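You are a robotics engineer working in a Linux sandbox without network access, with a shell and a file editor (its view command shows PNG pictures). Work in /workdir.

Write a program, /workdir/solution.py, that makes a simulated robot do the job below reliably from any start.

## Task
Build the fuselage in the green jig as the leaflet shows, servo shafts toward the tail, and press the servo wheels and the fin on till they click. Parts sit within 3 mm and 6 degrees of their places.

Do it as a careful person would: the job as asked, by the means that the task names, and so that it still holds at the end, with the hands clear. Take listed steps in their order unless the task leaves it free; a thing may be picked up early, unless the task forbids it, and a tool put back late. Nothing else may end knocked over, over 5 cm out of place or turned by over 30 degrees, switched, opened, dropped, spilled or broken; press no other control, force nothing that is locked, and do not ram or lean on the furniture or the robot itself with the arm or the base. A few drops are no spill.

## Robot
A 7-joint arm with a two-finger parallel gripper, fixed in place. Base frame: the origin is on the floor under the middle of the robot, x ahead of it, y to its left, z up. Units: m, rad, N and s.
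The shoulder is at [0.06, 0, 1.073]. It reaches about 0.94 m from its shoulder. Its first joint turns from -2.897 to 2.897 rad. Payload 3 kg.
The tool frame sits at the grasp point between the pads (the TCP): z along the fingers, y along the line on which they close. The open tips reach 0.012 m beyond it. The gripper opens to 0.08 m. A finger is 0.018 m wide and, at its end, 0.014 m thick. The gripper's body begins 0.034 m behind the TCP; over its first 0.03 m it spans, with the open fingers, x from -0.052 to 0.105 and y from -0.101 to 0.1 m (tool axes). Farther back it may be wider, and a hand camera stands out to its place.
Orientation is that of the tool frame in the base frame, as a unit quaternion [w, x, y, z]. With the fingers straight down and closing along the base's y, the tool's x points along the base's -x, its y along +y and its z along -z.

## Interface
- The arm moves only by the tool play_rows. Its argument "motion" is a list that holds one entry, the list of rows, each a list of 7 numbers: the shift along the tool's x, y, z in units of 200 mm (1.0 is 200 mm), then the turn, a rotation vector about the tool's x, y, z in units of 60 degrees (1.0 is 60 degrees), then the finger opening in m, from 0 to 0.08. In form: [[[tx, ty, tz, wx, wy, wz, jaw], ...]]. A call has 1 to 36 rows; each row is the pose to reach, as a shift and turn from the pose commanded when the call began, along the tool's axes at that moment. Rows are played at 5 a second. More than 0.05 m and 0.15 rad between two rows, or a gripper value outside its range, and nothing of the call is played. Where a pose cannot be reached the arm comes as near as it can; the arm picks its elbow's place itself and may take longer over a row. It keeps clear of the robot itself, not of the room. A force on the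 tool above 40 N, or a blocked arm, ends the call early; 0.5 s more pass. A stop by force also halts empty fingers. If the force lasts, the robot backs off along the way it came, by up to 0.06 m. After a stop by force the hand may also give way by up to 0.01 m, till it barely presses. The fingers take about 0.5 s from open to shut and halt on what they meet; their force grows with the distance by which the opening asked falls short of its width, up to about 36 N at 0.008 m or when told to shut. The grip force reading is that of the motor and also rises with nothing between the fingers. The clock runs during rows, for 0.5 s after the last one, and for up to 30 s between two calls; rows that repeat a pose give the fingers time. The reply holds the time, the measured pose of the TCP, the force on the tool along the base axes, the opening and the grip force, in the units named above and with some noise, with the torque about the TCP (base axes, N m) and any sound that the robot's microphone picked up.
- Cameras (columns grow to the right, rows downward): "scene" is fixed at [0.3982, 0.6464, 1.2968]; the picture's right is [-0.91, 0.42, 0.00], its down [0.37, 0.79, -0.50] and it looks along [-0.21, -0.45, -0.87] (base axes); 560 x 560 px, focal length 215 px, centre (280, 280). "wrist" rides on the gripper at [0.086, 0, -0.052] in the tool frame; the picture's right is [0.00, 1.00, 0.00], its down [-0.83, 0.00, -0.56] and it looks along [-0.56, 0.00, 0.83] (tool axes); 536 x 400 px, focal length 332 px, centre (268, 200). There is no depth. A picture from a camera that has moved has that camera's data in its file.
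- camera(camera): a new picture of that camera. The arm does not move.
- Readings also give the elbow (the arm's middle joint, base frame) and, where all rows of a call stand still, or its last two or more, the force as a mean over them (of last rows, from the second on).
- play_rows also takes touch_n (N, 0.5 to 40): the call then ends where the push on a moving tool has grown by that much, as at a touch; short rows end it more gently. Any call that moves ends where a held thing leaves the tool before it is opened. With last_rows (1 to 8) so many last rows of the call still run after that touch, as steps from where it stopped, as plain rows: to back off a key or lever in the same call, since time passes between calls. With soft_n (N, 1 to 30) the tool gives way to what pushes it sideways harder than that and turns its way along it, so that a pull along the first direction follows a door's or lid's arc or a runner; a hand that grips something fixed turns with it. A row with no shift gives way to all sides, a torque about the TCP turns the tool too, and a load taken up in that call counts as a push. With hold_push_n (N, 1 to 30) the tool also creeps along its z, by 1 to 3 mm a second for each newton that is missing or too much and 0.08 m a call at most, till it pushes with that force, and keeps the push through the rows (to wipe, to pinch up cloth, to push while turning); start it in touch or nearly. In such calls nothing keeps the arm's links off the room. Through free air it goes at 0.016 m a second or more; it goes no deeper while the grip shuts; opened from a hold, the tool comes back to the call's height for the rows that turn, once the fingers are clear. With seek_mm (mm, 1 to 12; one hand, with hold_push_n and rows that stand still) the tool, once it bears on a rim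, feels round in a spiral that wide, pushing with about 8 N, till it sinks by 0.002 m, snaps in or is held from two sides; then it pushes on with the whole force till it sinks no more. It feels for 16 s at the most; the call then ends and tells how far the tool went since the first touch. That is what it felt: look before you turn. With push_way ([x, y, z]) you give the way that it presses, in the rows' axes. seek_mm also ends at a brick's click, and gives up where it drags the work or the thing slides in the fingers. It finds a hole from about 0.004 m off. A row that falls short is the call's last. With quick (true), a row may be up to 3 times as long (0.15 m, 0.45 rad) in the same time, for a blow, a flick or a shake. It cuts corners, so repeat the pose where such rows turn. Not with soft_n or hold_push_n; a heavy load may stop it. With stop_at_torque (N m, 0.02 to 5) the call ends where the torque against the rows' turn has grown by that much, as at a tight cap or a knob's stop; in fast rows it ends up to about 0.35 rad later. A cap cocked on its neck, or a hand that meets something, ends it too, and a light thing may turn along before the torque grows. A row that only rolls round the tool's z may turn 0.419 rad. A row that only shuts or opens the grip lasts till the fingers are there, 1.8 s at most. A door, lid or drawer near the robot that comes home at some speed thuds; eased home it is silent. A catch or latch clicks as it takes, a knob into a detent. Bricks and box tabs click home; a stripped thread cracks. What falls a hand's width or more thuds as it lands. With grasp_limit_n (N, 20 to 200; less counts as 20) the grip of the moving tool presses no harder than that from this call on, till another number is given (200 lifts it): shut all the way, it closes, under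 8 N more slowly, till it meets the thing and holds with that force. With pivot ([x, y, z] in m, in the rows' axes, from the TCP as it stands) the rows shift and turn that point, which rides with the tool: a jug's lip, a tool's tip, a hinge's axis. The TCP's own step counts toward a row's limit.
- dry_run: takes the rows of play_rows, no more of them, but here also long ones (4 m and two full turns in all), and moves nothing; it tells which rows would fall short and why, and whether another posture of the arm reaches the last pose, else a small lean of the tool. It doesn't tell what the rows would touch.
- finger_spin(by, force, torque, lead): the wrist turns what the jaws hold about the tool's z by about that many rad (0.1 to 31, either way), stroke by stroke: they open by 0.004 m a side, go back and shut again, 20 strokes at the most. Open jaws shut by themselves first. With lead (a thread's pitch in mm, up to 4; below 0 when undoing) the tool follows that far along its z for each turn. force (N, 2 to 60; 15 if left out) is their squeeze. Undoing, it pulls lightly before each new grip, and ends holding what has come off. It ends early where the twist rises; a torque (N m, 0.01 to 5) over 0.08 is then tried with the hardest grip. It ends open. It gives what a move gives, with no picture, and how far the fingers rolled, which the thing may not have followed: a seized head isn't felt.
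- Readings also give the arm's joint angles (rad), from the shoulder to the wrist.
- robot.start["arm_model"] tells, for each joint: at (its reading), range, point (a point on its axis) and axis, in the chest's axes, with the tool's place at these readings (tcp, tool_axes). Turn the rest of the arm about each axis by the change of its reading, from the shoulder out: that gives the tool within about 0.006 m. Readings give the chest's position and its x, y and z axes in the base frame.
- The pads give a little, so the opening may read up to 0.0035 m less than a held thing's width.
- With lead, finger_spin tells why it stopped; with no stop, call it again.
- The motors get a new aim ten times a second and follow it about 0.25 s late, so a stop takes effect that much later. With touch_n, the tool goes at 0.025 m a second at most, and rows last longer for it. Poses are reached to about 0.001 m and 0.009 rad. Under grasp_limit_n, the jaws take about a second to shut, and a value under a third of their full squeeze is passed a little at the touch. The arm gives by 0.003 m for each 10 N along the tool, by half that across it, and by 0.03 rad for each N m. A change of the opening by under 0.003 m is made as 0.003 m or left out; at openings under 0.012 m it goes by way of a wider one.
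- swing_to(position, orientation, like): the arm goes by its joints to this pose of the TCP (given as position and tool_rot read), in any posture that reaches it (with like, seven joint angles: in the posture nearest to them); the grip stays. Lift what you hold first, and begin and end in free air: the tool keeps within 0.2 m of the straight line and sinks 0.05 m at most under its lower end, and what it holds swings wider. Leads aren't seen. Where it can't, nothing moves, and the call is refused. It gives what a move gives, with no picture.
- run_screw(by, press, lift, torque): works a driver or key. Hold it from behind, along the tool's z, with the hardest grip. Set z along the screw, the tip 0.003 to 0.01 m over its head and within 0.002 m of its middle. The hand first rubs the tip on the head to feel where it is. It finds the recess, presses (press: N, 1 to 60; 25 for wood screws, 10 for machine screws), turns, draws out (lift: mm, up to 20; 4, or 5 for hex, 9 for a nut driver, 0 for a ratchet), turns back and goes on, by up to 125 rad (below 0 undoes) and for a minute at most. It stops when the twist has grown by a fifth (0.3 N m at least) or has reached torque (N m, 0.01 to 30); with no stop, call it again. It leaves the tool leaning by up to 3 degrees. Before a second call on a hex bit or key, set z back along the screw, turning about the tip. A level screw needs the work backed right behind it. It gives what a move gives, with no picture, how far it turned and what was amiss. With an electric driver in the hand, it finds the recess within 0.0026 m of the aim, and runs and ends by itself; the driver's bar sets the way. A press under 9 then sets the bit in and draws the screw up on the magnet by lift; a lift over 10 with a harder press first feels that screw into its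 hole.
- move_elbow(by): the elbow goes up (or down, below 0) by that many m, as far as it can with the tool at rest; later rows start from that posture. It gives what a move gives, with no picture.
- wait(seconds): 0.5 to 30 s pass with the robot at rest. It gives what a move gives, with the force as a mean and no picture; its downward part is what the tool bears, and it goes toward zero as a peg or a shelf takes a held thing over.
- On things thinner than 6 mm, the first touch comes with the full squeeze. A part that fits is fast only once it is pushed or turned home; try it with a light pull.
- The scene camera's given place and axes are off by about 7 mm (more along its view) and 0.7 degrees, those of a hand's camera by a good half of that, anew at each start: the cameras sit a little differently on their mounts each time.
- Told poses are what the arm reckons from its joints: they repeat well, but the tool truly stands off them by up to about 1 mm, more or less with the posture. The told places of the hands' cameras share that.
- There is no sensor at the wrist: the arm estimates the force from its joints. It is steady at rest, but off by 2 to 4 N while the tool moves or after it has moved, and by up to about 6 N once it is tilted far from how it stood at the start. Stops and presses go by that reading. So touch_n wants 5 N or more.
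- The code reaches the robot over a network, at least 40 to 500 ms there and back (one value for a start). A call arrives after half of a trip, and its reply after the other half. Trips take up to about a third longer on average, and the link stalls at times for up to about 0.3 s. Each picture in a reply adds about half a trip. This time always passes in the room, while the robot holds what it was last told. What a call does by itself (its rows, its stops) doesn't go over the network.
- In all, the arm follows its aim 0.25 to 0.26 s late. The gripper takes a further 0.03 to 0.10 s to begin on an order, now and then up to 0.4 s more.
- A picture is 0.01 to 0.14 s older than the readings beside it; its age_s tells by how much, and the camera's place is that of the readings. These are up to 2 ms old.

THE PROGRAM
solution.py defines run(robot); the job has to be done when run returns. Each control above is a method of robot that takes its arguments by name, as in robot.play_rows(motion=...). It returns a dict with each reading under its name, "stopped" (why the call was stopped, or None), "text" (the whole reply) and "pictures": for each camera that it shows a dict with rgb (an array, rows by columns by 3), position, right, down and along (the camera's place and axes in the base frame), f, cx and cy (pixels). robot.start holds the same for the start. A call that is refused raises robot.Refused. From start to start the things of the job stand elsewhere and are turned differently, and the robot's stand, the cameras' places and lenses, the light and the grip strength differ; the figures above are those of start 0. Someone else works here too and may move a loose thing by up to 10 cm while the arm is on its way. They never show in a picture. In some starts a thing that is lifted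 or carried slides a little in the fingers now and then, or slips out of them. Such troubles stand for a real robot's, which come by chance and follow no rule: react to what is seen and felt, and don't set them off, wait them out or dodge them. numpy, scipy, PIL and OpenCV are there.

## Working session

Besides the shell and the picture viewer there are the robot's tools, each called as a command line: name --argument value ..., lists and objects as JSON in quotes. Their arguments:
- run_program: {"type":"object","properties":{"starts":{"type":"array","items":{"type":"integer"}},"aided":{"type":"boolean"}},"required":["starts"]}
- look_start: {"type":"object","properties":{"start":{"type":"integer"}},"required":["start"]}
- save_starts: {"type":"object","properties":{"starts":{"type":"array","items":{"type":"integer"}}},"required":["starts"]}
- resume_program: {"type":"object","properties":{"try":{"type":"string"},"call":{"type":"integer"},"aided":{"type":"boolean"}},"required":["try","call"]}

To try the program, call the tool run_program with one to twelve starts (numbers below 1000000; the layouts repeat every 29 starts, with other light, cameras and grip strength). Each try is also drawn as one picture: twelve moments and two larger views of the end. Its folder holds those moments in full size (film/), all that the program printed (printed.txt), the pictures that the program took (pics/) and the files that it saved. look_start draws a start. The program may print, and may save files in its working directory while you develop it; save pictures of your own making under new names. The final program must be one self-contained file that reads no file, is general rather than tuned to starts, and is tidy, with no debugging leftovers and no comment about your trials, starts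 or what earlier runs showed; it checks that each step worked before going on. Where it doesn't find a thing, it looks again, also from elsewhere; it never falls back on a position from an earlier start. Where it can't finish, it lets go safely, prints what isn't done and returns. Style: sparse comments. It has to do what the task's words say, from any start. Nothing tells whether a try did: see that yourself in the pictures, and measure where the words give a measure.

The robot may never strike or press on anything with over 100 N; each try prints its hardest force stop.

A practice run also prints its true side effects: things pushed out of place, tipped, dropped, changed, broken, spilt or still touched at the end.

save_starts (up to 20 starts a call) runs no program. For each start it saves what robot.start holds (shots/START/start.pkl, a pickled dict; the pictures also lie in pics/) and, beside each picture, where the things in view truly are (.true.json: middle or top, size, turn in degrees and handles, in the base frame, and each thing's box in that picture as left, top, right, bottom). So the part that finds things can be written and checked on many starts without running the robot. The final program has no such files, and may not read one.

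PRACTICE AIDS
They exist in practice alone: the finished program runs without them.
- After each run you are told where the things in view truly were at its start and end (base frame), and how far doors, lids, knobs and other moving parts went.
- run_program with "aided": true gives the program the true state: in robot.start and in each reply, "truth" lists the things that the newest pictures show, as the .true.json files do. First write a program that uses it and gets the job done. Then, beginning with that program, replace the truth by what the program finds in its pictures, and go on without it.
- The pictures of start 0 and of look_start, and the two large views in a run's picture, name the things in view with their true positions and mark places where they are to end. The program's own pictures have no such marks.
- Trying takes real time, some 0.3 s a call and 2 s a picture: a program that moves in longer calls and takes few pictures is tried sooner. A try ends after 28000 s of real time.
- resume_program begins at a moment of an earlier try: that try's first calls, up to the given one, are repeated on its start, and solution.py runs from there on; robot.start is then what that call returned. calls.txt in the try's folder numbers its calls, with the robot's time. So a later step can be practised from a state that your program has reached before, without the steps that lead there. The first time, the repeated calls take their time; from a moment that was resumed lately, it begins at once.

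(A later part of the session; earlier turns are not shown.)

```bash
cd /workdir && cat src/c_search.py src/d_jig.py
```

```text
# ---------------------------------------------------------------- looking for parts

# log of red over green, of blue over green, and of brightness, all against the table's
PAINTS = {'table': (0, 0, 0), 'paper': (0.02, -0.05, 0), 'green': (-0.24, -0.16, -0.55), 'floor': (0.14, -0.27, 0),
          'rack': (0.29, -0.4, -0.9), 'wood': (0.18, -0.3, -0.5), 'ply': (0.37, -0.53, -0.7),
          'dowel': (0.3, -0.5, -0.4), 'black': (0, 0.01, -1.35), 'grey': (-0.02, 0.02, -0.7),
          'white': (0.04, -0.03, -0.2), 'red': (1.2, -0.13, -0.85), 'navy': (-0.2, 0.3, -1.4),
          'blue': (-0.19, 0.53, -1.1), 'yellow': (0.23, -1.3, -0.8), 'burnt': (0.38, -0.33, -1.3)}
LABELS = {paint: k for k, paint in enumerate([*PAINTS, 'beyond', 'hand'])}
RANDOM = np.random.default_rng(0)


class Clues:
    """A view at half size, compared with the bodies that are known to be in it."""

    def __init__(self, view, bodies):
        self.view = view
        small = cv2.resize(view.smooth, None, fx=0.5, fy=0.5, interpolation=cv2.INTER_AREA)
        self.labels = np.full(small.shape[:2], LABELS['beyond'], np.uint8)
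        self.outlines = np.zeros_like(self.labels)
        self.add([(TABLE, np.eye(4)), (FIXTURES, np.eye(4)), *bodies])
        logs = np.log(small + 6)
        light = logs.mean(2)
        known = self.labels < len(PAINTS)
        expected = np.array([*PAINTS.values(), (0, 0, 0), (0, 0, 0)], np.float32)[self.labels]
        tones = np.dstack([logs[..., 0] - logs[..., 1], logs[..., 2] - logs[..., 1], light])
        plain = np.isin(self.labels, [LABELS[p] for p in ('table', 'green', 'floor')]) & (small.max(2) < 250)
        self.tones = tones - np.median((tones - expected)[plain if plain.sum() > 300 else ...].reshape(-1, 3), 0)
        self.noise = 0.9 / np.exp(light)
        shade = np.where(known, self.tones[..., 2] - expected[..., 2], -0.2)
        window = int(view.f * 22 / max(view.camera[2, 3], 100)) * 2 + 1
        self.tones[..., 2] -= (cv2.medianBlur(np.clip(shade * 50 + 170, 0, 255).astype(np.uint8), window) - 170.0) / 50
        dx, dy = (cv2.Sobel(np.log(view.smooth + 20), -1, *way) / 8 for way in ((1, 0), (0, 1)))
        slant = np.dstack([(dy * dy - dx * dx).sum(2), -2 * (dx * dy).sum(2)])
        slant /= (np.linalg.norm(slant, axis=2) + 0.07 ** 2)[..., None]
        self.slant = cv2.resize(slant, None, fx=0.5, fy=0.5, interpolation=cv2.INTER_AREA)

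    def add(self, bodies):
        view = self.view
        prisms = [(apply(T, p.corners)[:, 2].max(), p, T) for shape, T in bodies for p in shape.prisms]
        fingers = [(1e3, p, view.camera @ T) for shape, T in view.hand for p in shape.prisms]
        for _, prism, T in sorted(prisms, key=lambda entry: entry[0]) + fingers:
            faces = self.faces(prism, T)
            cv2.fillPoly(self.outlines, faces[:len(prism.rings)], 0, shift=2)
            for face in faces[len(prism.rings):]:
                cv2.fillPoly(self.labels, [face], LABELS[prism.side_paint], shift=2)
            cv2.fillPoly(self.labels, faces[:len(prism.rings)], LABELS[prism.paint], shift=2)
            cv2.polylines(self.outlines, faces, True, 1, 2, shift=2)
        self.maps = {}

    def faces(self, prism, T):
        """The rings of the near end, then the near sides, in quarters of the small picture's pixels."""
        to_camera = inv(self.view.camera) @ T
        eye = inv(to_camera)[:3, 3] @ prism.axes
        near = prism.hi if eye[2] > prism.lo else prism.lo
        ends = [[prism.lift(corner, w) for corner in (prism.a, prism.b)] for w in (prism.lo, prism.hi)]
        sides = np.stack([*ends[0], *ends[1][::-1]], 1)[((eye[:2] - prism.a) * prism.normal).sum(1) > 0]
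        polygons = [apply(to_camera, face) for face in [*(prism.lift(ring, near) for ring in prism.rings), *sides]]
        return [((c[:, :2] / c[:, 2:] * self.view.f + self.view.centre - 0.5) * 2).astype(np.int32)
                for c in map(in_front, polygons)]

    def density(self, paint):
        tone = np.array(PAINTS[paint], np.float32)
        depth = np.linalg.norm(tone[:2])
        u, v = tone[:2] / depth if depth else (1, 0)
        a, b, light = (self.tones - tone).transpose(2, 0, 1)
        gloss = 0.3 if paint in ('red', 'navy', 'blue', 'yellow') else 0.13
        base = 0.012 if paint == 'table' else 0.02
        spreads = (base + gloss * depth + self.noise, base + gloss * depth / 4 + self.noise,
                   0.16 if paint == 'table' else 0.25 if paint in ('rack', 'green', 'floor', 'paper') else 0.4)
        misfit = sum((x / s) ** 2 for x, s in zip((a * u + b * v, b * u - a * v, light), spreads))
        return (1 + misfit / 6) ** -4.5 / (15 * spreads[0] * spreads[1] * spreads[2])

    def evidence(self, paint):
        """From -1 to 1: how much better the paint explains each pixel than what is known to be there."""
        if 'known' not in self.maps:
            known = np.zeros(self.labels.shape, np.float32)
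            for name, label in LABELS.items():
                there = cv2.dilate((self.labels == label).astype(np.uint8), np.ones((3, 3), np.uint8))
                if name in PAINTS and there.any():
                    known = np.maximum(known, self.density(name) * there)
            self.maps['known'] = known
        if paint not in self.maps:
            own, known = self.density(paint), self.maps['known']
            trust = np.ones(len(LABELS), np.float32)
            trust[[LABELS['paper'], LABELS['beyond'], LABELS['hand']]] = 0.5, 0.3, 0
            self.maps[paint] = (own - known - 0.1) / (own + known + 0.2) * trust[self.labels]
        return self.maps[paint]

    def layers(self, paints, blur):
        """The paints' evidence and the unexplained edges, blurred by some mm, with an empty border."""
        fresh = np.where(self.labels == LABELS['hand'], 0, 1 - 0.6 * self.outlines)[..., None].astype(np.float32)
        stack = np.dstack([*(self.evidence(p) for p in paints), self.slant * fresh])
        sigma = max(0.5, blur * self.view.f / 2 / max(self.view.camera[2, 3], 100))
        stack = cv2.GaussianBlur(stack, (0, 0), sigma)
        stack[..., -2:] *= 0.7 + 1.2 * sigma
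        return np.pad(stack, ((1, 1), (1, 1), (0, 0)))


def in_front(polygon, near=20):
    """A polygon in a camera's axes, cut off where it comes too near."""
    ahead = polygon[:, 2] > near
    if ahead.all():
        return polygon
    kept = []
    for a, b in zip(polygon, np.roll(polygon, -1, 0)):
        kept += [a] if a[2] > near else []
        kept += [a + (b - a) * (near - a[2]) / (b[2] - a[2])] if (a[2] > near) != (b[2] > near) else []
    return np.array(kept or [(-1e3, 0, near)])


class Scorer:
    """Rates many poses of a shape at once by a few of its surface and edge points."""

    def __init__(self, shape, clues, blur, count):
        paints = sorted(set(shape.skin_paint))
        skin = RANDOM.choice(len(shape.skin), count)
        share = shape.share * np.where(shape.bend < 0.87, 1, 0.15)
        edge = RANDOM.choice(len(shape.points), count, p=share / share.sum())
        self.points = np.c_[np.vstack([shape.skin[skin], shape.points[edge]]), np.ones(2 * count)].T.astype(np.float32)
        normals = np.vstack([shape.skin_normal[skin], shape.n1[edge], shape.n2[edge]])
        feet = np.vstack([shape.skin[skin], shape.points[edge], shape.points[edge]])
        self.planes = np.c_[normals, -(normals * feet).sum(1)].T.astype(np.float32)
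        self.tangent = shape.tangent[edge].T.astype(np.float32)
        self.sharp = (shape.bend[edge] < 0.87) * np.float32(0.4)
        self.paint = np.searchsorted(paints, shape.skin_paint[skin])
        self.layers = [(c.view, c.layers(paints, blur)) for c in clues]
        self.middle, self.count = shape.middle, count

    def __call__(self, poses):
        total, views, n = np.zeros(len(poses)), np.zeros(len(poses)), self.count
        middles = place_all(poses, self.middle[None])[:, 0]
        for view, layers in self.layers:
            shown = np.flatnonzero(view.inside(view.project(middles), -40))
            to_camera = (inv(view.camera) @ poses[shown])[:, :3].astype(np.float32)
            x, y, z = (to_camera @ self.points).transpose(1, 0, 2)
            z = np.maximum(z, 20)
            x, y = x / z, y / z
            rows, columns, depth = layers.shape
            cell = (np.clip(y * (view.f / 2) + (view.centre[1] + 2.5) / 2, 0, rows - 1).astype(np.int32) * columns
                    + np.clip(x * (view.f / 2) + (view.centre[0] + 2.5) / 2, 0, columns - 1).astype(np.int32)) * depth
            eye = -np.einsum('nij,ni->nj', to_camera[..., :3], to_camera[..., 3])
            facing = (eye @ self.planes[:3] + self.planes[3]) / np.linalg.norm(eye - self.middle, axis=1)[:, None]
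            flat = layers.ravel()
            colour = flat[cell[:, :n] + self.paint]
            tx, ty, tz = (to_camera[..., :3] @ self.tangent).transpose(1, 0, 2)
            tx, ty = tx - x[:, n:] * tz, ty - y[:, n:] * tz
            slant = ((tx * tx - ty * ty) * flat[cell[:, n:] + depth - 2]
                     + 2 * tx * ty * flat[cell[:, n:] + depth - 1]) / (np.hypot(tx, ty) + 1e-6)
            one, other = facing[:, n:2 * n] > 0, facing[:, 2 * n:] > 0
            total[shown] += (4 * (colour * np.maximum(facing[:, :n], 0)).mean(1)
                             + 2.5 * (slant * ((one != other) + (one & other) * self.sharp)).mean(1))
            views[shown] += (colour != 0).mean(1)
        return total / (views + 0.7)


def proposals(shape, clues, count):
    """Random resting poses that put the shape over pixels of its own paint."""
    names, areas = np.unique(shape.skin_paint, return_counts=True)
    paint = names[areas.argmax()]
    odds = [(np.maximum(cv2.blur(c.evidence(paint), (2, 2)) - 0.3, 0) + 0.01 * (1 - c.outlines) * (c.labels == 0)
             * np.linalg.norm(c.slant, axis=2) ** 2 + 1e-6).ravel() * (c.labels.ravel() < len(PAINTS)) for c in clues]
    source = RANDOM.choice(len(clues), count, p=unit(np.sqrt([float(o.sum()) + 1e-9 for o in odds])) ** 2)
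    faces = np.array([(0, 0, 0)] * 9 + [(1, 0, 0), (-1, 0, 0)] * 2 + [(0, 1, 0), (0, -1, 0), (2, 0, 0)]) * math.pi / 2
    lean = RANDOM.normal(size=(count, 3)) * (0.4, 0.4, 0) * RANDOM.choice([0, 0, 0.3, 1], (count, 1))
    axes = (Rotation.from_rotvec(RANDOM.uniform(0, 2 * math.pi, (count, 1)) * EZ) * Rotation.from_rotvec(lean)
            * Rotation.from_rotvec(RANDOM.choice(faces, count))).as_matrix()
    poses = np.tile(np.eye(4), (count, 1, 1))
    poses[:, :3, :3] = axes
    rest = np.where(RANDOM.random(count) < 0.85, RANDOM.choice([0, 0, 4, 4, 8, 16], count), RANDOM.uniform(0, 80, count))
    poses[:, 2, 3] = rest - (axes[:, 2] @ shape.corners.T).min(1)
    spots = np.einsum('nij,nj->ni', axes, RANDOM.choice(shape.skin[shape.skin_paint == paint], count))
    for k, (clue, chance) in enumerate(zip(clues, odds)):
        mine = source == k
        cells = np.searchsorted(np.cumsum(chance, dtype=float), RANDOM.random(mine.sum()) * chance.sum(dtype=float))
        pixels = np.c_[cells % clue.labels.shape[1], cells // clue.labels.shape[1]] * 2 + 0.5
        heights = (poses[mine, 2, 3] + spots[mine, 2])[:, None]
        poses[mine, :2, 3] = (clue.view.at_height(pixels, heights) - spots[mine])[:, :2]
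    middles = place_all(poses, shape.middle[None])[:, 0, :2]
    return poses[((middles > TABLE.low[:2]) & (middles < TABLE.high[:2])).all(1)]


def climb(shape, poses, clues, level=False):
    """Improves the best of many poses by ever smaller random steps, and returns the few that lead."""
    half = (shape.high - shape.low) / 2
    arms = np.sqrt((half ** 2).sum() - half ** 2) + 4
    pace = min(6.0, 2.5 + half.max() / 20)
    scorer = Scorer(shape, clues, 0.6 * pace, 48)
    scores = scorer(poses)
    for k, (kept, tries, size) in enumerate([(120, 10, 1), (60, 14, 1), (36, 20, 0.8), (24, 24, 0.6), (16, 30, 0.45),
                                             (12, 36, 0.3), (8, 40, 0.2), (8, 40, 0.15)]):
        if k == 3:
            scorer = Scorer(shape, clues, 1.0, 150)
        poses = poses[np.argsort(-scores)[:kept]]
        steps = RANDOM.normal(size=(len(poses), tries, 6)) * (RANDOM.random((len(poses), tries, 6)) < 0.5) * pace * size
        steps[:, 0] = 0
        steps = steps.reshape(-1, 6)
        children = np.repeat(poses, tries, 0)
        middles = place_all(children, shape.middle[None])[:, 0] + steps[:, :3] * (1, 1, 0.6 * (not level))
        if level:
            children[:, :3, :3] = Rotation.from_rotvec(steps[:, 5:] / arms[2] * EZ).as_matrix() @ children[:, :3, :3]
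        else:
            children[:, :3, :3] = children[:, :3, :3] @ Rotation.from_rotvec(steps[:, 3:] / arms).as_matrix()
        children[:, :3, 3] = middles - children[:, :3, :3] @ shape.middle
        scores = scorer(children).reshape(-1, tries)
        poses, scores = children[np.arange(len(poses)) * tries + scores.argmax(1)], scores.max(1)
    order = np.argsort(-scores)
    return poses[order], scores[order]


CUBE_TURNS = [pose(axes=R) for R in Rotation.create_group('O').as_matrix()]


def agreement(shape, T, clues, others):
    """From -1 to 1: how well the colours in the views go with the shape at this pose."""
    picks = np.arange(0, len(shape.skin), 1 + len(shape.skin) // 500)
    points, normals, paints = apply(T, shape.skin[picks]), shape.skin_normal[picks] @ T[:3, :3].T, shape.skin_paint[picks]
    total, area = 0.0, 1.0
    for clue in clues:
        facing = (unit(clue.view.camera[:3, 3] - points) * normals).sum(1)
        shown = facing > 0.25
        shown[shown] = clue.view.visible(points[shown], [(shape, T), *others])
        for paint in set(paints[shown]):
            mine = shown & (paints == paint)
            total += facing[mine] @ sample(clue.evidence(paint), clue.view.project(points[mine]) / 2 - 0.25)
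            area += facing[mine].sum()
    return total / area


def best_views(clues, shape, T, count=4):
    """The views that show most of a body, and from nearest."""
    points = apply(T, shape.skin[::1 + len(shape.skin) // 40])

    def worth(clue):
        return clue.view.visible(points, []).mean() ** 2 / np.linalg.norm(clue.view.camera[:3, 3] - points.mean(0))

    return sorted([c for c in clues if worth(c) > 0], key=worth)[-count:]


class Sighting:
    """A pose of a shape, fitted to the views and rated by its edges and colours."""

    def __init__(self, shape, guess, clues, others, prior=None, reaches=(5, 3, 2.5)):
        fit = Fit(shape, guess, [c.view for c in clues], others, prior, reaches)
        self.pose, self.prior, self.edges = fit.pose, prior, fit.score
        self.colours = agreement(shape, fit.pose, clues, others)
        self.quality = self.rank = self.edges + 0.4 * self.colours
        self.found = self.quality > 0.42


def tool_prior(hold, mm, degrees):
    """How well a body's pose is known, given in the axes of the frame that holds it."""
    carry = adjoint(hold)
    return carry.T @ stiffness(mm, degrees) @ carry


def levelled(shape, T):
    """The pose turned about the shape's middle so that it lies on its nearest face."""
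    k = np.abs(T[2, :3]).argmax()
    up = T[:3, k] * np.sign(T[2, k])
    middle = apply(T, shape.middle)
    return pose(middle, rotation(unit(np.cross(up, EZ)) * math.acos(min(up[2], 1)))) @ shift(*-middle) @ T


def rested(shape, T, room):
    """The pose lying flat on what is under it, or None where that is not level ground."""
    T = levelled(shape, T)
    points = apply(T, shape.cloud)
    bottom = points[:, 2].min()
    ground = room.height(points[points[:, 2] < bottom + 0.5], 2)
    level = np.median(ground)
    return shift(z=level - bottom) @ T if abs(level - bottom) < 9 and (np.abs(ground - level) < 0.3).mean() > 0.55 else None


def settle(shape, guesses, clues, others, room):
    """The best sighting near one of the guesses. Lying flat and being upright count in its favour."""
    sightings = []
    for guess in guesses:
        near = best_views(clues, shape, guess, 5)
        free = Sighting(shape, guess, near, others, stiffness(3, 8))
        lowest = apply(free.pose, shape.corners)[:, 2].min()
        free.rank = free.quality + 0.03 * min(lowest + 1.5, 0)
        sightings.append(free)
        flat = rested(shape, free.pose, room) if (shape.high - shape.low).max() < 90 else None
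        if flat is not None:
            prior = tool_prior(pose(axes=flat[:3, :3]), (3, 3, 0.12), (0.25, 0.25, 8))
            sightings.append(Sighting(shape, flat, near, others, prior, (8, 4, 2.5)))
            sightings[-1].rank = sightings[-1].quality + 0.07
    return max(sightings, key=lambda s: s.rank + 0.03 * s.pose[2, 2])


def search(shape, clues, others, room, hints=()):
    """The best sighting of a shape anywhere in the views."""
    poses, _ = climb(shape, np.array([*proposals(shape, clues, 5000), *hints] or [np.eye(4)]), clues)
    about = [shift(*shape.middle) @ R @ shift(*-shape.middle) for R in CUBE_TURNS]
    near = best_views(clues, shape, poses[0], 5)
    turned = np.array([poses[0] @ R for R in about])
    upright, _ = climb(shape, turned[turned[:, 2, 2] > 0.5], near)
    turned, _ = climb(shape, turned, near)
    leaders = []
    for T in [*hints, *turned[:3], upright[0], *poses[:3]]:
        if all(max(apart(T, other)) > 3 for other in leaders):
            leaders.append(T)
    return settle(shape, leaders, clues, others, room)


# ---------------------------------------------------------------- finding the jig

TABLE_HEIGHT = 740.0


def spot_jig(views):
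    """The jig's rough pose in the base frame and how well its colours match, from 0 to 1."""
    cell, half = 6, 170
    axis = np.arange(-half, half + 1) * cell
    ground = np.dstack([*np.meshgrid(axis, axis), np.full((len(axis),) * 2, TABLE_HEIGHT + 14)])
    tones, seen = np.zeros(ground.shape[:2] + (2,), np.float32), np.zeros(ground.shape[:2], np.float32)
    for view in views:
        pixels = view.project(ground)
        r, g, b = sample(view.smooth, pixels).transpose(2, 0, 1)
        tone = np.dstack([(g - r) / (g + r + 25) / 0.13, (r - b) / (r + b + 25) / 0.18])
        tones += np.clip(tone, 0, 1) * view.inside(pixels)[..., None]
        seen += view.inside(pixels)
    tones /= np.maximum(seen, 1)[..., None]
    x, y = np.meshgrid(axis[half - 80:half + 81] + 235, axis[half - 80:half + 81])

    def within(x0, x1, y0, y1):
        return ((x > x0) & (x < x1) & (y > y0) & (y < y1)).astype(np.float32)

    plate, floor, board = within(-30, 500, -52, 52), within(4, 266, -28, 28), within(535, 665, -185, 150)
    green = plate - floor - 0.6 * (within(-60, 530, -80, 80) - plate + floor)
    warm = 0.6 * floor - 0.3 * (plate - floor) + 0.2 * (board - within(400, 530, 55, 200))
    best = (-1, None)
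    for yaw in np.arange(0, 360, 2.5):
        spin = cv2.getRotationMatrix2D((80, 80), -yaw, 1)
        match = sum(cv2.filter2D(np.ascontiguousarray(tones[..., k]), -1, cv2.warpAffine(mask, spin, mask.shape))
                    for k, mask in enumerate((green, warm)))
        if match.max() > best[0]:
            best = match.max(), pose(ground.reshape(-1, 3)[match.argmax()]) @ turn(EZ, yaw) @ shift(-235, 0, -14)
    return best[1], best[0] / (green.clip(0).sum() + warm.clip(0).sum())


def calibrate(shots, jig_pose, mount, hand):
    """Solves for the jig's pose and the camera's seat on the hand from (tool pose, picture) shots."""
    def views_with(step):
        back, seat = inv(nudged(jig_pose, step[:6])), nudged(mount, step[6:])
        return [back @ tool @ seat for tool, _ in shots]

    def misfits(step):
        parts = [root @ difference(seen, inv(camera)) for (seen, root), camera in zip(found, views_with(step))]
        damped = [part / (1 + part @ part / 12) ** 0.25 for part in parts]
        return np.concatenate([*damped, step * np.sqrt(np.diag(stiffness(20, 3)))[[*range(6)] * 2]])

    step = np.zeros(12)
    for reaches in ((22, 12, 6), (10, 5, 3), (4, 2.5)):
        found, scores = [], []
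        for (_, picture), camera in zip(shots, views_with(step)):
            view = View(picture, camera, hand)
            fit = Fit(FIXTURES, np.eye(4), [view], prior=camera_prior(camera, reaches[0] / 2, reaches[0] / 15),
                      reaches=reaches)
            spread = np.linalg.inv(fit.information + 1e-6 * np.eye(6)) + np.linalg.inv(camera_prior(camera, 0.5, 0.08))
            found.append((inv(camera) @ fit.pose, np.linalg.cholesky(np.linalg.inv(spread)).T))
            scores.append(fit.score)
        step = least_squares(misfits, step, x_scale=[1, 1, 1, 0.003, 0.003, 0.003] * 2).x
    return nudged(jig_pose, step[:6]), nudged(mount, step[6:]), np.median(scores)


def spot_leaflet(views):
    """The leaflet's pose, from the print in its lower cells and from the cells' frames."""
    def in_cells(spots, columns=range(5), rows=(0, 1)):
        return [(80.5 * i - 201.3 + u, 0, 88.2 * j + 11.2 + v) for i in columns for j in rows for u, v in spots]

    frame = [(u, v) for u in range(5, 80, 10) for v in (0, 88.2)] + [(u, v) for u in (0, 80.5) for v in range(5, 88, 10)]
    beside = np.clip(frame, 3, (77.5, 85.2))
    ink = (in_cells([(5, 78), (70, 80), (40, 40)], rows=[1]) + in_cells([(5, 78), (70, 80), (40, 42)], range(3), [0])
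           + in_cells([(18, 50), (40, 43), (65, 33)], [3], [0]) + in_cells([(12, 38), (40, 38), (72, 38)], [4], [0]))
    blank = (in_cells([(30, 79), (10, 60), (70, 60)], rows=[1]) + in_cells([(35, 75), (10, 52), (68, 46)], range(3), [0])
             + in_cells([(8, 74), (70, 72), (25, 15)], [3], [0]) + in_cells([(20, 58), (60, 60), (35, 15)], [4], [0]))

    def matcher(dark, light, size, most, blur):
        points, signs = np.array(dark + light), np.repeat([1, -1], len(dark))
        spots = [cv2.morphologyEx(np.log(view.smooth.min(2) + 10), cv2.MORPH_BLACKHAT, np.ones((size, size))) for view in views]
        spots = [cv2.GaussianBlur(np.minimum(spot, most), (0, 0), blur) for spot in spots]

        def match(trials):
            placed = place_all(leaning(trials), points)
            pixels = (view.project(placed) for view in views)
            return sum(sample(spot, at) * view.inside(at) for view, spot, at in zip(views, spots, pixels)) @ signs
        return match

    def leaning(trials):
        return np.array([shift(x, y) @ turn(EZ, yaw) for x, y, yaw in trials]) @ LEAFLET_LEAN

    drawings, frames = matcher(ink, blank, 31, 0.4, 4), matcher(in_cells(frame), in_cells(beside), 5, 0.12, 1)
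    trials = np.array(list(itertools.product(range(40, 380, 8), range(120, 330, 6), range(-18, 19, 3))), float)
    steps = np.array(list(itertools.product(range(-4, 5), repeat=3)))
    trials = trials[drawings(trials).argmax()] + steps * (2, 2, 0.7)
    trials = trials[frames(trials).argmax()] + steps * (0.5, 0.5, 0.15)
    return leaning(trials)[frames(trials).argmax()]


def camera_prior(camera, mm, degrees):
    """How well the fixtures' pose is known when the camera's is known this well."""
    return tool_prior(inv(camera), mm, degrees)
```

```bash
cd /workdir && cat src/e_arm.py src/f_parts.py
```

```text
# ---------------------------------------------------------------- the arm

class Trouble(Exception):
    """A step did not work; the caller looks again and retries."""


class Kinematics:
    """The arm's joints, for choosing poses that it reaches with ease."""

    def __init__(self, start):
        model = start['arm_model']
        chest = pose(np.array(start['chest position']) * 1000, np.array(start['chest axes']).T)
        self.rest = np.array(model['at'])
        self.limits = np.array(model['range']).T
        self.point = apply(chest, np.array(model['point']) * 1000)
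        self.axis = unit(np.array(model['axis']) @ chest[:3, :3].T)
        self.tool = chest @ pose(np.array(model['tcp']) * 1000, np.array(model['tool_axes']).T)

    def forward(self, q):
        """Tool poses and Jacobians (m, rad) for rows of joint angles."""
        R, p = np.tile(np.eye(3), (len(q), 1, 1)), np.zeros((len(q), 3))
        axes, points = [], []
        for axis, point, angle in zip(self.axis, self.point, (q - self.rest).T):
            axes.append(R @ axis)
            points.append(R @ point + p)
            R = R @ Rotation.from_rotvec(angle[:, None] * axis).as_matrix()
            p = points[-1] - R @ point
        T = np.tile(np.eye(4), (len(q), 1, 1))
        T[:, :3, :3], T[:, :3, 3] = R @ self.tool[:3, :3], R @ self.tool[:3, 3] + p
        axes, levers = np.stack(axes, 1), T[:, None, :3, 3] - np.stack(points, 1)
        return T, np.concatenate([np.cross(axes, levers / 1000), axes], 2).transpose(0, 2, 1)

    def solve(self, goals):
        """Elbow-up joint angles for each pose, and how strained they are (inf: out of reach)."""
        goals = np.array(goals)
        wrist = goals[:, :3, 3] - 200 * goals[:, :3, 2] - self.point[0]
        q = np.tile([0, 0.3, 0, 1.9, 0, 0.9, 0], (len(goals), 1))
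        q[:, 0] = np.arctan2(wrist[:, 1], wrist[:, 0])
        middle = self.limits[:, 6].mean()
        roll = q[:, 0] - np.arctan2(-goals[:, 0, 1], goals[:, 1, 1])
        q[:, 6] = (roll - middle + math.pi) % (2 * math.pi) - math.pi + middle
        for step in range(24):
            T, J = self.forward(q)
            twist = Rotation.from_matrix(goals[:, :3, :3] @ T[:, :3, :3].transpose(0, 2, 1)).as_rotvec()
            error = np.c_[(goals[:, :3, 3] - T[:, :3, 3]) / 1000, twist]
            inverse = J.transpose(0, 2, 1) @ np.linalg.inv(J @ J.transpose(0, 2, 1) + 3e-4 * np.eye(6))
            ease = -q * np.array([0, 0, 0.5, 0, 0.15, 0, 0]) * (step < 18)
            change = ease + (inverse @ (error[..., None] - J @ ease[..., None]))[..., 0]
            q += change / np.maximum(1, np.abs(change).max(1, keepdims=True) / 0.5)
            q[:, 3] = np.maximum(q[:, 3], 0.55)
        room = np.minimum(q - self.limits[0], self.limits[1] - q).min(1)
        strain = (4 * np.maximum(0.3 - room, 0) + 2 * np.maximum(1.0 - q[:, 3], 0) + 5 * np.maximum(q[:, 3] - 2.8, 0)
                  + 2 * np.maximum(0.3 - q[:, 5], 0) + np.maximum(np.abs(q[:, 4]) - 0.7, 0))
        reached = (np.abs(error[:, :3]).max(1) < 0.001) & (np.abs(twist).max(1) < 0.004) & (room > 0.05)
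        return q, np.where(reached & (np.abs(q[:, 2]) < 0.7) & (np.abs(q[:, 4]) < 1.5), strain, np.inf)


class Arm:
    """The robot's controls, in mm and with poses in the base frame."""

    def __init__(self, robot):
        self.robot = robot
        self.kinematics = Kinematics(robot.start)
        self.snaps = 0
        self.read(robot.start)
        self.jaw = min(self.width, 80.0)

    def read(self, reply):
        w, x, y, z = reply['tool_rot']
        self.pose = pose(np.array(reply['position']) * 1000, Rotation.from_quat([x, y, z, w]).as_matrix())
        self.joints = np.array(reply['joint angles'])
        self.force = np.array(reply['wrist_force'])
        self.width = reply['width'] * 1000
        self.stopped = reply['stopped']
        self.snaps += any(word in str(reply.get('heard')) for word in ('snap', 'click'))

    def rows(self, poses):
        steps = [difference(self.pose, T) for T in poses]
        return [[*map(float, s[:3] / 200), *map(float, s[3:] / (60 * DEG)), self.jaw / 1000] for s in steps]

    def play(self, poses, **options):
        self.read(self.robot.play_rows(motion=[self.rows(poses)], **options))

    def reaches(self, poses):
        picks = np.unique(np.linspace(0, len(poses) - 1, 30).round().astype(int))
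        try:
            return 'would fall short' not in self.robot.dry_run(motion=[self.rows([poses[i] for i in picks])])['text']
        except self.robot.Refused:
            return False

    def follow(self, path, pace=40, **options):
        """Moves through the poses, with up to pace mm a row. Tells whether nothing stopped it."""
        path = list(path)
        while path:
            rows, here = [], self.pose
            while path and len(rows) < 34 and apart(self.pose, here)[1] < 140:
                step = difference(here, path[0])
                n = math.ceil(max(np.linalg.norm(step[:3]) / pace, np.linalg.norm(step[3:]) / min(0.13, pace / 200), 1e-6))
                here = nudged(here, step / n)
                rows.append(here)
                if n == 1:
                    path.pop(0)
            self.play(rows + rows[-1:] * (not options), **options)
            if self.stopped:
                return False
        return True

    def set_jaw(self, mm, **options):
        self.jaw = float(np.clip(mm, 0, 80))
        self.play([self.pose] * 3, **options)

    def rest(self, seconds=0.5):
        self.read(self.robot.wait(seconds=seconds))

    def swing(self, goal, joints):
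        x, y, z, w = map(float, Rotation.from_matrix(goal[:3, :3]).as_quat())
        self.read(self.robot.swing_to(position=list(map(float, goal[:3, 3] / 1000)), orientation=[w, x, y, z],
                                      like=list(map(float, joints))))

    def picture(self, camera='wrist'):
        return self.robot.camera(camera=camera)['pictures'][camera]


def camera_pose(picture):
    axes = np.array([picture['right'], picture['down'], picture['along']]).T
    return pose(np.array(picture['position']) * 1000, Rotation.from_matrix(axes).as_matrix())


# ---------------------------------------------------------------- the hand

DOWN = pose(axes=np.diag([1.0, -1.0, -1.0]))
TIP = 12.0
CRUISE = 75


def finger(sign):
    pad = rect(0, 14, -9, 10.5)
    shank = [(9, -9), (14, -9), (26, -25), (26, -37), (13, -37), (13, -20)]
    return Shape([Prism('hand', 'x', -9.5, 9.5, np.multiply(pad, (sign, 1))),
                  Prism('hand', 'x', -10.5, 10.5, np.multiply(shank, (sign, 1)))], 8)


FINGERS = {sign: finger(sign) for sign in (-1, 1)}
PALM = Shape([box('hand', -24, 24, -102, 102, -70, -35), box('hand', -33, 33, -103, 103, -105, -70),
              box('hand', -53, -24, -19, 19, -75, -43), box('hand', 72, 100, -17, 17, -85, -44),
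              box('hand', 24, 111, -17, 17, -100, -57), post('hand', 0, 0, 55, -140, -105, 10),
              post('hand', 0, 0, 95, -260, -140, 12)], 9)
FINGER_SKIN = Shape([box('hand', -9, 9, 0, 14, -9, TIP), box('hand', -10, 10, 6, 20, -17, -9),
                     box('hand', -10.5, 10.5, 10, 26, -35, -17)], 3).cloud


def finger_points(jaw):
    one = FINGER_SKIN + (0, jaw / 2, 0)
    return np.vstack([one, one * (1, -1, 1)])


def off_walls(poses, points, margin):
    """Per pose: whether the points keep this far from the walls behind the table."""
    placed = place_all(poses, points)
    return (placed[..., 0].min(1) > TABLE.low[0] + margin) & (placed[..., 1].max(1) < TABLE.high[1] - margin)


class Room:
    """Heights of things on the table, for keeping the hand clear of them."""

    def __init__(self, clouds):
        points = np.vstack(clouds)
        self.corner = np.floor(points[:, :2].min(0)) - 40
        self.cells = (points[:, :2].max(0) + 40 - self.corner).astype(int)
        heights = np.zeros(self.cells, np.float32)
        np.maximum.at(heights, self.index(points), points[:, 2].astype(np.float32))
        self.widened = {0: heights}

    def index(self, points):
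        cell = np.clip((points[..., :2] - self.corner + 0.5).astype(int), 0, self.cells - 1)
        return cell[..., 0], cell[..., 1]

    def height(self, points, margin):
        if margin not in self.widened:
            self.widened[margin] = cv2.dilate(self.widened[0], np.ones((2 * margin + 1,) * 2, np.uint8))
        return self.widened[margin][self.index(points)]

    def gap(self, poses, points, margin, floor=0):
        """Per pose: how far the points stay above all that is within the margin of them."""
        gaps = [np.zeros(0)]
        for k in range(0, len(poses), 500):
            placed = place_all(poses[k:k + 500], points)
            gaps.append((placed[..., 2] - np.maximum(self.height(placed, margin), floor)).min(1))
        return np.concatenate(gaps)

    def clear(self, poses, points):
        """Per pose: whether the points are in free air, where the arm may move fast."""
        return (self.gap(poses, points, 15, CRUISE) > 12) & off_walls(poses, points, 8)

    def hidden(self, points, eyes):
        """Per eye: the share of its points that lie behind something."""
        shares = np.zeros((len(eyes), points.shape[-2]), bool)
        for part_way in np.linspace(0.04, 0.8, 70):
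            sight = points + part_way * (eyes[:, None] - points)
            shares |= sight[..., 2] < self.height(sight, 2)
        return shares.mean(1)


# ---------------------------------------------------------------- the parts and their places

PAD = np.array(list(itertools.product(np.arange(-8.5, 9), [0], np.arange(-8.5, 12))))
HALF_TURN = turn(EZ, 180)
FORMERS = ('firewall', 'window former', 'forked former', 'low former')
BOXY = ('battery', 'receiver', 'boom', 'servo')
SEARCH_ORDER = (*FORMERS, 'dowel', 'tailplane', 'fin', 'hatch', 'battery', 'servo', 'side', 'boom', 'servo plate',
                'receiver', 'servo wheel')
RESTS_ON = {'side': FORMERS, 'boom': ('low former',), 'servo plate': ('side',), 'servo': ('servo plate',),
            'servo wheel': ('servo',), 'dowel': ('side',), 'tailplane': ('boom',), 'fin': ('boom',)}


class Grip:
    """A way to hold a part: the tool's pose in the part's frame, and the width between the pads."""

    def __init__(self, tool, width, cost):
        self.tool, self.width, self.cost = tool, width, cost


def out_of_sight(shape, tool):
    """The share of a held shape that lies behind the fingers, where the hand's camera misses it."""
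    x, _, z = apply(inv(tool), shape.cloud[::20]).T
    return (x + 2.1 * z < -24).mean()


def tool_axes(across, down):
    return pose(axes=np.array([np.cross(across, down), across, down]).T)


def rated(shape, tools, width, cost):
    """Grips for those tool poses whose pads both meet the shape, either way round. Much contact is cheap."""
    tools = np.array(tools)
    touching = [shape.contains(place_all(tools, PAD + side * (width / 2 - 0.7) * EY).reshape(-1, 3)) for side in (-1, 1)]
    areas = (touching[0] & touching[1]).reshape(len(tools), -1).sum(1)
    wider = shape.contains(place_all(tools, finger_points(width + 1)[::2]).reshape(-1, 3)).reshape(len(tools), -1).any(1)
    levers = np.linalg.norm(tools[:, :3, 3] - shape.middle, axis=1)
    return [Grip(tool @ flip, width, cost + 0.6 * math.log(1 + 100 / area) + lever / 80 + out_of_sight(shape, tool @ flip))
            for tool, area, lever in zip(tools, areas * ~wider, levers) if area > 2 for flip in (np.eye(4), HALF_TURN)]


def grips(shape, across, width, spots, backs=(0,), pitches=range(-60, 61, 10), cost=0.0):
    """Grips that shut across an axis, aimed at the spots and drawn back from them."""
    return rated(shape, [shift(*spot) @ tool_axes(across, -EZ) @ turn(EY, pitch) @ shift(z=-back)
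                         for spot in spots for pitch in pitches for back in backs], width, cost)


def low_grips(shape, across, width, spots, downs=(-EZ,), pitches=range(-50, 51, 10), cost=0.0):
    """Grips whose fingertips, at the spots, just clear what the shape lies on."""
    tools = []
    for down, spot, pitch, clearance in itertools.product(downs, spots, pitches, (0.6, 1.6)):
        tool = shift(*spot) @ tool_axes(across, down) @ turn(EY, pitch) @ shift(z=-TIP)
        lowest = apply(tool, [(-9, 0, TIP), (9, 0, TIP)])
        lowest = lowest[lowest @ down > (lowest @ down).max() - 0.01].mean(0)
        tools.append(shift(*spot - lowest + down * ((shape.corners @ down).max() - clearance - down @ spot)) @ tool)
    return rated(shape, tools, width, cost)


class Part:
    """One piece of the kit. It goes home along a straight line of the given length."""

    def __init__(self, name, shape, holds, goal, travel, twins=(), home=None, clicks=False, axis=None, faces=(),
                 stands=True):
        self.name, self.shape, self.grips, self.goal, self.travel = name, shape, holds, goal, travel
        self.twins = [np.eye(4), *twins]
        self.home, self.clicks, self.axis = home, clicks, axis
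        self.faces = [np.eye(4)] * stands + list(faces)
        self.rests_on = RESTS_ON.get(name, ())
        self.size = (shape.high - shape.low).max()
        self.pose, self.prior, self.placed, self.clicked = None, None, False, False
        self.doubted = np.zeros(3)

    def cloud(self, T=None):
        return apply(self.pose if T is None else T, self.shape.cloud)

    def marks(self, T):
        return self.cloud(T)[::len(self.shape.cloud) // 16]

    def way(self, grip):
        """The direction in which it goes home. A dowel goes sideways, held by its end and under the camera."""
        if self.axis != 1:
            return -EZ
        way = -np.sign(grip.tool[1, 3]) * EY
        return way if abs(grip.tool[1, 3]) > 42 and way @ grip.tool[:3, 0] > 0 and way @ grip.tool[:3, 2] > -0.1 else None

    def tidy(self, T):
        """Of the poses that look the same as T, the one that is turned most like the goal."""
        if self.axis is not None:
            axis = T[:3, self.axis]
            x = unit(np.cross(axis, EZ) + 0.03 * np.cross(axis, np.cross(EX, axis)) * (self.axis == 2))
            T = pose(T[:3, 3], np.array([x, axis, np.cross(x, axis)] if self.axis == 1 else [x, np.cross(axis, x), axis]).T)
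        return max((T @ twin for twin in self.twins), key=lambda other: np.trace(other) + 3 * other[2, 2])

    def error(self):
        """How far the part is from its goal, in mm and degrees."""
        distance = np.linalg.norm(apply(self.pose, self.shape.middle) - apply(self.goal, self.shape.middle))
        if self.axis is None:
            return distance, apart(self.goal, self.pose)[1]
        return distance, math.acos(min(self.pose[self.axis, self.axis], 1)) / DEG

    def threaded(self):
        """Whether it is a dowel that sticks in a hole."""
        near = np.abs(self.cloud() - self.goal[:3, 3]) < (6, 33, 6)
        return self.axis == 1 and near.all(1).any()

    def seated(self):
        """Whether it sits in its place, though maybe not yet true."""
        x, y, z = np.abs(apply(self.pose, self.shape.middle) - apply(self.goal, self.shape.middle))
        level = z < 1.2 + self.clicks and self.error()[1] < 5
        return self.clicked or level and x < 5 and y < (15 if self.axis == 1 else 5)

    def within(self, mm, degrees):
        return self.pose is not None and (np.array(self.error()) < (mm, degrees)).all()


def kit():
    """The parts in the leaflet's order."""
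    all_round, slight = range(-180, 180, 10), range(-30, 31, 10)
    on_side, on_end = [turn(EX, 90), turn(EX, -90)], [turn(EY, 90), turn(EY, -90)]
    parts = []
    for name, shape, goal in (('battery', Shape(battery()), shift(45, 0, 35)),
                              ('receiver', Shape(receiver(), 1.5), shift(135, 0, 40))):
        length, width, _ = 2 * shape.high
        holds = grips(shape, EX, length, [(0, 0, 0)], range(0, 25, 3), all_round, length / 200)
        holds += grips(shape, EY, width, [(0, 0, 0)], range(0, 37, 3), all_round, width / 200)
        parts.append(Part(name, shape, holds, goal, 9, [HALF_TURN], faces=[*on_side, *on_end, turn(EX, 180)]))
    for name, prisms, x, rack in zip(FORMERS, formers(), SLOTS, (97, 321, -15, 209)):
        shape = Shape(prisms)
        top = shape.high[2]
        holds = grips(shape, EX, 3, [(0, y, top - depth) for y in (-22, 0, 22) for depth in (4, 8, 14, 20)], pitches=slight)
        holds += grips(shape, EY, 58.4, [(0, 0, top - 8)], (0, 4, 8), cost=3)
        holds += low_grips(shape, EY, 58.4, [(0, 0, top - 8)], (EX, -EX), (-50, -45, -40, 0, 40, 45, 50), 3)
        parts.append(Part(name, shape, holds, shift(x, 0, 5), 11, [HALF_TURN], shift(rack, 105, 4) @ turn(EZ, 90),
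                          faces=on_end, stands=False))
    shape = Shape(side())
    holds = grips(shape, EY, 3, [(x, 0, z) for x in (-20, 0, 20) for z in (52, 58)], pitches=slight)
    holds += grips(shape, EY, 3, [(x, 0, 39) for x in (-120, -95, -70, 65, 120)], pitches=range(-40, 41, 10))
    parts += [Part('side', shape, holds, shift(135, y, 16), 25) for y in (31, -31)]
    shape = Shape(boom())
    holds = grips(shape, EY, 10, [(x, 0, 0) for x in range(-130, 100, 15)], (0, 3, 6, 8, 10), range(-40, 41, 10))
    parts.append(Part('boom', shape, holds, shift(330, 0, 43), 18, home=shift(115, -98, 25)))
    shape = Shape(servo_plate(), 1.5)
    holds = grips(shape, EX, 52, [(0, y, 0) for y in (-12, 0, 12)], (4, 7, 9), range(-30, 31, 5))
    holds += low_grips(shape, EX, 52, [(0, y, 0) for y in (-20, -10, 0, 10, 20)], pitches=range(-45, 46, 5))
    holds += grips(shape, EY, 73, [(0, 0, 0)], (4, 7, 9), range(-30, 31, 5), 1)
    holds += low_grips(shape, EY, 73, [(0, 0, 0)], pitches=range(-45, 46, 5), cost=1)
    parts.append(Part('servo plate', shape, holds, shift(225, 0, 60.5), 7, [HALF_TURN, turn(EX, 180), turn(EY, 180)]))
    shape = Shape(servo(), 1.2)
    holds = grips(shape, EX, 22.8, [(0, 0, 5)], (9.7, 11), range(-40, 41, 10))
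    holds += grips(shape, EY, 11.8, [(0, 0, 3), (0, 0, -5)], (0, 5, 10, 13), all_round, 0.7)
    holds += grips(shape, EX, 32, [(0, 0, 1)], (0, 3, 6, 9), all_round, 0.7)
    holds += low_grips(shape, EX, 32, [(0, 0, z) for z in (-2, 1, 4)], (EY, -EY), range(-55, 56, 5), 0.7)
    parts += [Part('servo', shape, holds, shift(225, y, 62), 16, faces=on_side) for y in (17, -17)]
    shape = Shape(wheel(), 1.2)
    holds = grips(shape, EX, 21, [(0, 0, 7.2)], (4, 6, 8, 10), range(-70, 71, 10))
    holds = [Grip(turn(EZ, a) @ g.tool, g.width, g.cost) for g in holds for a in range(0, 180, 30)]
    parts += [Part('servo wheel', shape, holds, shift(230.5, y, 74), 4, [turn(EZ, a) for a in range(30, 360, 30)],
                   clicks=True, axis=2, faces=[turn(EX, 41)]) for y in (17, -17)]
    shape = Shape(dowel())
    holds = grips(shape, EX, 6, [(0, y, 0) for y in (-46, -44, 44, 46)], (1, 3), range(-20, 21, 10))
    holds += low_grips(shape, EX, 6, [(0, y, 0) for y in (-40, -12, 0, 12, 40)], pitches=slight)
    parts += [Part('dowel', shape, holds, shift(135 + x, 0, 72), 83, [HALF_TURN], shift(410, y, 19) @ turn(EZ, 90),
                   axis=1) for x, y in zip(DOWEL_HOLES, (-80, -120))]
    shape = Shape(hatch())
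    holds = grips(shape, EY, 36, [(x, 0, 12) for x in (0, 8, 16, 24)], (4, 7, 10, 13), range(-50, 51, 10))
    holds += grips(shape, EY, 65, [(x, 0, 1.5) for x in (-25, 0, 25)], (6, 9, 11), range(-50, 51, 10), 1)
    parts.append(Part('hatch', shape, holds, shift(39.3, 0, 61), 5))
    shape = Shape(tailplane())
    holds = grips(shape, EX, 58, [(0, y, 0) for y in (-8, 0, 8)], (4, 6, 8, 10), range(-45, 46, 5))
    holds += low_grips(shape, EX, 58, [(0, 0, 0)], pitches=range(-45, 46, 5))
    parts.append(Part('tailplane', shape, holds, shift(465, 0, 53), 13, [turn(EX, 180)], shift(410, -185, 14) @ turn(EZ, 90)))
    shape = Shape(fin())
    holds = grips(shape, EY, 4, [(x, 0, z) for x in (8, 15) for z in (53, 60)], pitches=slight)
    holds += low_grips(shape, EX, 48, [(0, 0, 5.5)], (EY, -EY), range(-55, 56, 5), 2)
    parts.append(Part('fin', shape, holds, shift(465, 0, 55), 9, home=shift(600, 115, 4), clicks=True, faces=on_side))
    return parts
```

```bash
cd /workdir && cat src/g_bench.py
```

```text
# ---------------------------------------------------------------- moving and looking

# target x and y, distance, azimuth from the robot's side, tilt
SURVEY = [(235, 0, 430, 0, 10), (0, -110, 340, -35, 25), (-40, 110, 380, 20, 15), (200, 150, 380, -20, 25),
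          (230, -120, 330, 50, 8), (450, -100, 330, -55, 35), (600, -110, 330, 10, 5), (600, 120, 360, -25, 30),
          (430, 190, 380, 10, 20), (520, 0, 330, 60, 35), (150, 0, 330, 0, 45)]
REVIEW = [(70, 0, 240, -40, 35), (200, 0, 230, 0, 35), (220, 0, 230, 60, 20), (440, 0, 250, -30, 35), (235, 0, 430, 0, 10)]
LEAFLET_GROUND = np.array([(x, y, min(270, (y - 170) * 1.8)) for x in range(-120, 500, 6) for y in range(170, 430, 6)])


def camera_toward(target, distance, azimuth, tilt):
    axes = turn(EZ, azimuth) @ turn(EY, tilt) @ pose(axes=np.array([-EY, -EX, -EZ]).T)
    return pose(target) @ axes @ shift(z=-distance)


class Bench:
    """What is known of the table, and the hand's moves over it, in the jig's frame."""

    def __init__(self, robot):
        self.arm = Arm(robot)
        self.parts = kit()
        pictures = robot.start['pictures']
        self.mount = inv(self.arm.pose) @ camera_pose(pictures['wrist'])
        self.jig, _ = spot_jig([View(p, camera_pose(p)) for p in pictures.values()])
        self.drift = np.eye(4)
        self.leaflet = None
        self.failures, self.setbacks = [], 0
        self.held = self.hold = self.grasped = self.held_width = self.taken = None

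    @property
    def tool(self):
        return self.drift @ inv(self.jig) @ self.arm.pose

    def told(self, T):
        """A pose as the arm has to be given it."""
        return self.jig @ inv(self.drift) @ T

    def known(self, *without):
        return [p for p in self.parts if p.pose is not None and p is not self.held and p not in without]

    def loose_bodies(self, *without):
        return [(LEAFLET, self.leaflet)] * (self.leaflet is not None) + [(p.shape, p.pose) for p in self.known(*without)]

    def bodies(self, *without):
        return [(FIXTURES, np.eye(4)), *self.loose_bodies(*without)]

    def room(self, *without, built=0):
        """The room as it is, or as it will be once so many parts are in their places."""
        due = [p for p in self.parts[:built] if not p.placed]
        clouds = [apply(T, shape.cloud) for shape, T in self.bodies(*without, *due)] + [p.cloud(p.goal) for p in due]
        return Room(clouds + [LEAFLET_GROUND] * (self.leaflet is None))

    def effort(self, tools):
        """How hard the arm finds each pose and the air above it. Poses like ones that have failed cost more."""
        solve = self.arm.kinematics.solve
        q, effort = solve(self.told(tools))
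        folded = np.isfinite(effort) & (q[:, 3] > 2.6)
        if folded.any():
            effort[folded] = np.maximum(effort[folded], solve(self.told(shift(z=100) @ tools[folded]))[1])
        for failed in self.failures:
            offset = np.abs(tools - failed)
            effort += 1.5 * ((offset[:, :3, 3].max(1) < 15) & (offset[:, :3, :3].max((1, 2)) < 0.3))
        return effort

    def outline(self):
        """Points on the hand and on what it holds, in the tool's frame."""
        held = [self.held.cloud(self.hold)[::4]] if self.held else []
        return np.vstack([PALM.cloud[::2], finger_points(self.arm.width)[::6], *held])

    def glide(self, goal, touch=10, pace=40):
        """A straight move that ends at a touch. Tells whether it got there."""
        done = self.arm.follow([self.told(goal)], pace, touch_n=touch)
        self.mind_grip()
        return done

    def mind_grip(self):
        if self.held and self.arm.width < max(self.held_width - 3, 0.5):
            part, self.held = self.held, None
            part.pose = self.tool @ self.hold
            part.pose[2, 3] -= max(self.room(part).gap([part.pose], part.shape.cloud, 0)[0], 0)
            raise Trouble(f'the {part.name} slipped out of the fingers')

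    def rise(self, height):
        if height > 0 and not self.glide(shift(z=height) @ self.tool, 20):
            raise Trouble(f'the hand is caught: {self.arm.stopped}')

    def travel(self, goal):
        """Goes to a pose through free air, by way of the table's middle if there is no nearer way."""
        if self.cross(goal):
            return
        for T in (self.tool, goal):
            self.cross(pose((235, -20, 260), T[:3, :3]))
            if self.cross(goal):
                return
        raise Trouble('no free way for the arm')

    def cross(self, goal):
        """Goes up, across by the joints, and down. Tells whether there was such a way."""
        room, points, kinematics = self.room(), self.outline(), self.arm.kinematics
        lifts = np.r_[0, 12, 24, 36:400:24]

        def above(T):
            poses = np.array([shift(z=h) @ T for h in lifts])
            q, strain = kinematics.solve(self.told(poses))
            return poses, q, np.flatnonzero(room.clear(poses, points) & np.isfinite(strain))

        def free(q0, q1):
            steps = np.linspace(q0, q1, 2 + int(np.abs(q1 - q0).max() / 0.03))
            return room.clear(inv(self.told(np.eye(4))) @ kinematics.forward(steps)[0][1:], points).all()

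        ends, q_ends, good_ends = above(goal)
        for rises in range(4):
            _, q_starts, good_starts = above(self.tool)
            q_starts[0] = self.arm.joints
            pairs = sorted(itertools.product({0, *good_starts}, good_ends), key=lambda pair: (rises and pair[0] > 0, sum(pair)))
            up, down = next(((i, j) for i, j in pairs if free(q_starts[i], q_ends[j])), (None, None))
            if not up:
                break
            self.rise(lifts[up] + 4 * (rises + 1))
        if up == 0:
            self.swing(self.told(ends[down]), q_ends[down])
            if down and not self.glide(goal):
                raise Trouble(f'something is in the way: {self.arm.stopped}')
        return up == 0

    def swing(self, goal, joints, splits=2):
        try:
            self.arm.swing(goal, joints)
        except self.arm.robot.Refused as refusal:
            log('refused', refusal)  # dev
            if not splits:
                raise Trouble('the arm cannot get there') from refusal
            halfway = (self.arm.joints + joints) / 2
            self.swing(self.arm.kinematics.forward(halfway[None])[0][0], halfway, splits - 1)
            self.swing(goal, joints, splits - 1)
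        self.mind_grip()
        if self.arm.stopped:
            raise Trouble(f'the swing was stopped: {self.arm.stopped}')

    def aim_camera(self, marks, distance, azimuth, tilt, *without):
        """Brings the camera to a clear view of some points, about as asked. Returns the azimuth taken."""
        target = (marks.min(0) + marks.max(0)) / 2
        toward = apply(inv(self.jig), self.arm.kinematics.point[0]) - target
        home = math.atan2(toward[1], toward[0]) / DEG
        changes = np.array(list(itertools.product((0, 40, 100), range(-105, 106, 15), (-20, -10, 0, 10, 25))))
        cameras = np.array([camera_toward(target, *(change + (distance, home + azimuth, tilt))) for change in changes])
        tools = cameras @ inv(self.mount)
        cost = (np.abs(changes) @ (1 / 100, 1 / 70, 1 / 25) + 3 * self.room(*without).hidden(marks, cameras[:, :3, 3])
                + self.effort(tools))
        cost[~self.room().clear(shift(z=-1) @ tools, self.outline())] = np.inf
        if not np.isfinite(cost.min()):
            raise Trouble('no place to look from')
        self.travel(tools[cost.argmin()])
        return azimuth + changes[cost.argmin(), 1]

    def fingers(self):
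        return [(FINGERS[sign], inv(self.mount) @ shift(y=sign * self.arm.width / 2)) for sign in (-1, 1)]

    def shoot(self):
        self.arm.rest()
        return self.arm.pose, self.arm.picture()

    def register(self, tool, picture):
        """The view, with its camera set right by the fixtures that it shows."""
        camera = inv(self.jig) @ tool @ self.mount
        view = View(picture, camera, self.fingers())
        held = [(self.held.shape, camera @ inv(self.mount) @ self.hold)] if self.held else []
        fit = Fit(FIXTURES, np.eye(4), [view], self.loose_bodies() + held, camera_prior(camera, 0.7, 0.12), (6, 4, 2.5))
        self.drift = inv(fit.pose)
        view.camera = self.drift @ camera
        log('drift', difference(camera, view.camera), fit.score, fit.samples)  # dev
        return view

    def look(self):
        return self.register(*self.shoot())

    def clues(self, views, *without):
        return [Clues(view, self.loose_bodies(*without)) for view in views]

    def tour(self, stations, turned=0):
        shots = []
        for x, y, distance, azimuth, tilt in stations:
            try:
                self.aim_camera(np.array([[x, y, 25.0]]), distance - 20, azimuth + turned, tilt)
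                shots.append(self.shoot())
            except Trouble as trouble:
                log('tour', trouble)  # dev
                continue
        return shots

    def find_jig(self):
        """Finds the jig and the camera's true seat, and returns views of the whole table."""
        self.arm.set_jaw(80)
        self.rise(330 - self.tool[2, 3])
        for turned in (0, 40, -40):
            shots = self.tour(SURVEY[:1], turned)
            views = [View(picture, camera_pose(picture)) for _, picture in shots]
            self.jig, _ = spot_jig([View(p, camera_pose(p)) for p in [self.arm.picture('scene')] * bool(turned)] + views)
            shots += self.tour(SURVEY[1:], turned)
            jig, mount, score = calibrate(shots, self.jig, self.mount, self.fingers())
            log('calibrated', score, difference(self.mount, mount))  # dev
            if score > 0.4:
                self.jig, self.mount = jig, mount
                return [self.register(*shot) for shot in shots]
        raise Trouble('the jig was not found')

    def take_stock(self, views):
        """Finds the leaflet and every part that is not in its place yet."""
        self.leaflet = spot_leaflet(views)
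        clues = self.clues(views, *[p for p in self.parts if not p.placed])
        wanted = sorted([p for p in self.parts if not p.placed], key=lambda p: SEARCH_ORDER.index(p.name))
        last_seen = [p.home if p.pose is None else p.pose for p in wanted]
        for part in wanted:
            part.pose = None
        for part, hint in zip(wanted, last_seen):
            if self.find(part, clues, hint):
                for clue in clues:
                    clue.add([(part.shape, part.pose)])

    def find(self, part, clues, hint=None, sure=0.7):
        """Looks for a part where it is expected, then all over the views."""
        others, room, best = self.bodies(part), self.room(part), None
        if hint is not None:
            best = settle(part.shape, [hint], clues, others, room)
        if best is None or best.quality < sure:
            best = search(part.shape, clues, others, room, [] if best is None else [best.pose])
        log('find', part.name, best.pose, best.edges, best.colours)  # dev
        if best.found:
            part.pose = part.tidy(best.pose)
            part.prior = adjoint(inv(best.pose) @ part.pose).T @ best.prior @ adjoint(inv(best.pose) @ part.pose)
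        return best.found

    def inspect(self, part):
        """Measures a part from two near views, which it returns. Looks farther afield if it is gone."""
        for effort in range(5):
            if part.pose is not None:
                before, views, azimuth = part.pose, [], (-35, -75, 45, 5, 85)[(effort + self.setbacks) % 5]
                for tilt in (35, 22):
                    azimuth = self.aim_camera(part.marks(before), 160 + 0.35 * part.size, azimuth, tilt, part)
                    azimuth += 70 if azimuth < 0 else -70
                    views.append(self.look())
                found = self.find(part, self.clues(views, part), before, 0.7 if part.size > 70 else np.inf)
                note('inspect', self, views, part)  # dev
                moved = np.linalg.norm(apply(part.pose, part.shape.middle) - apply(before, part.shape.middle))
                if found and moved < 25:
                    return views
                if found:
                    continue
                x, y, _ = apply(before, part.shape.middle)
                views = [self.register(*shot) for shot in self.tour([(x, y, 340, a, 20) for a in (-70, 0, 70)])]
                if effort < 2 and self.find(part, self.clues(views, part)):
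                    continue
            self.take_stock([self.register(*shot) for shot in self.tour(SURVEY, 30 * effort * (-1) ** effort)])
        raise Trouble(f'the {part.name} was not found')
```

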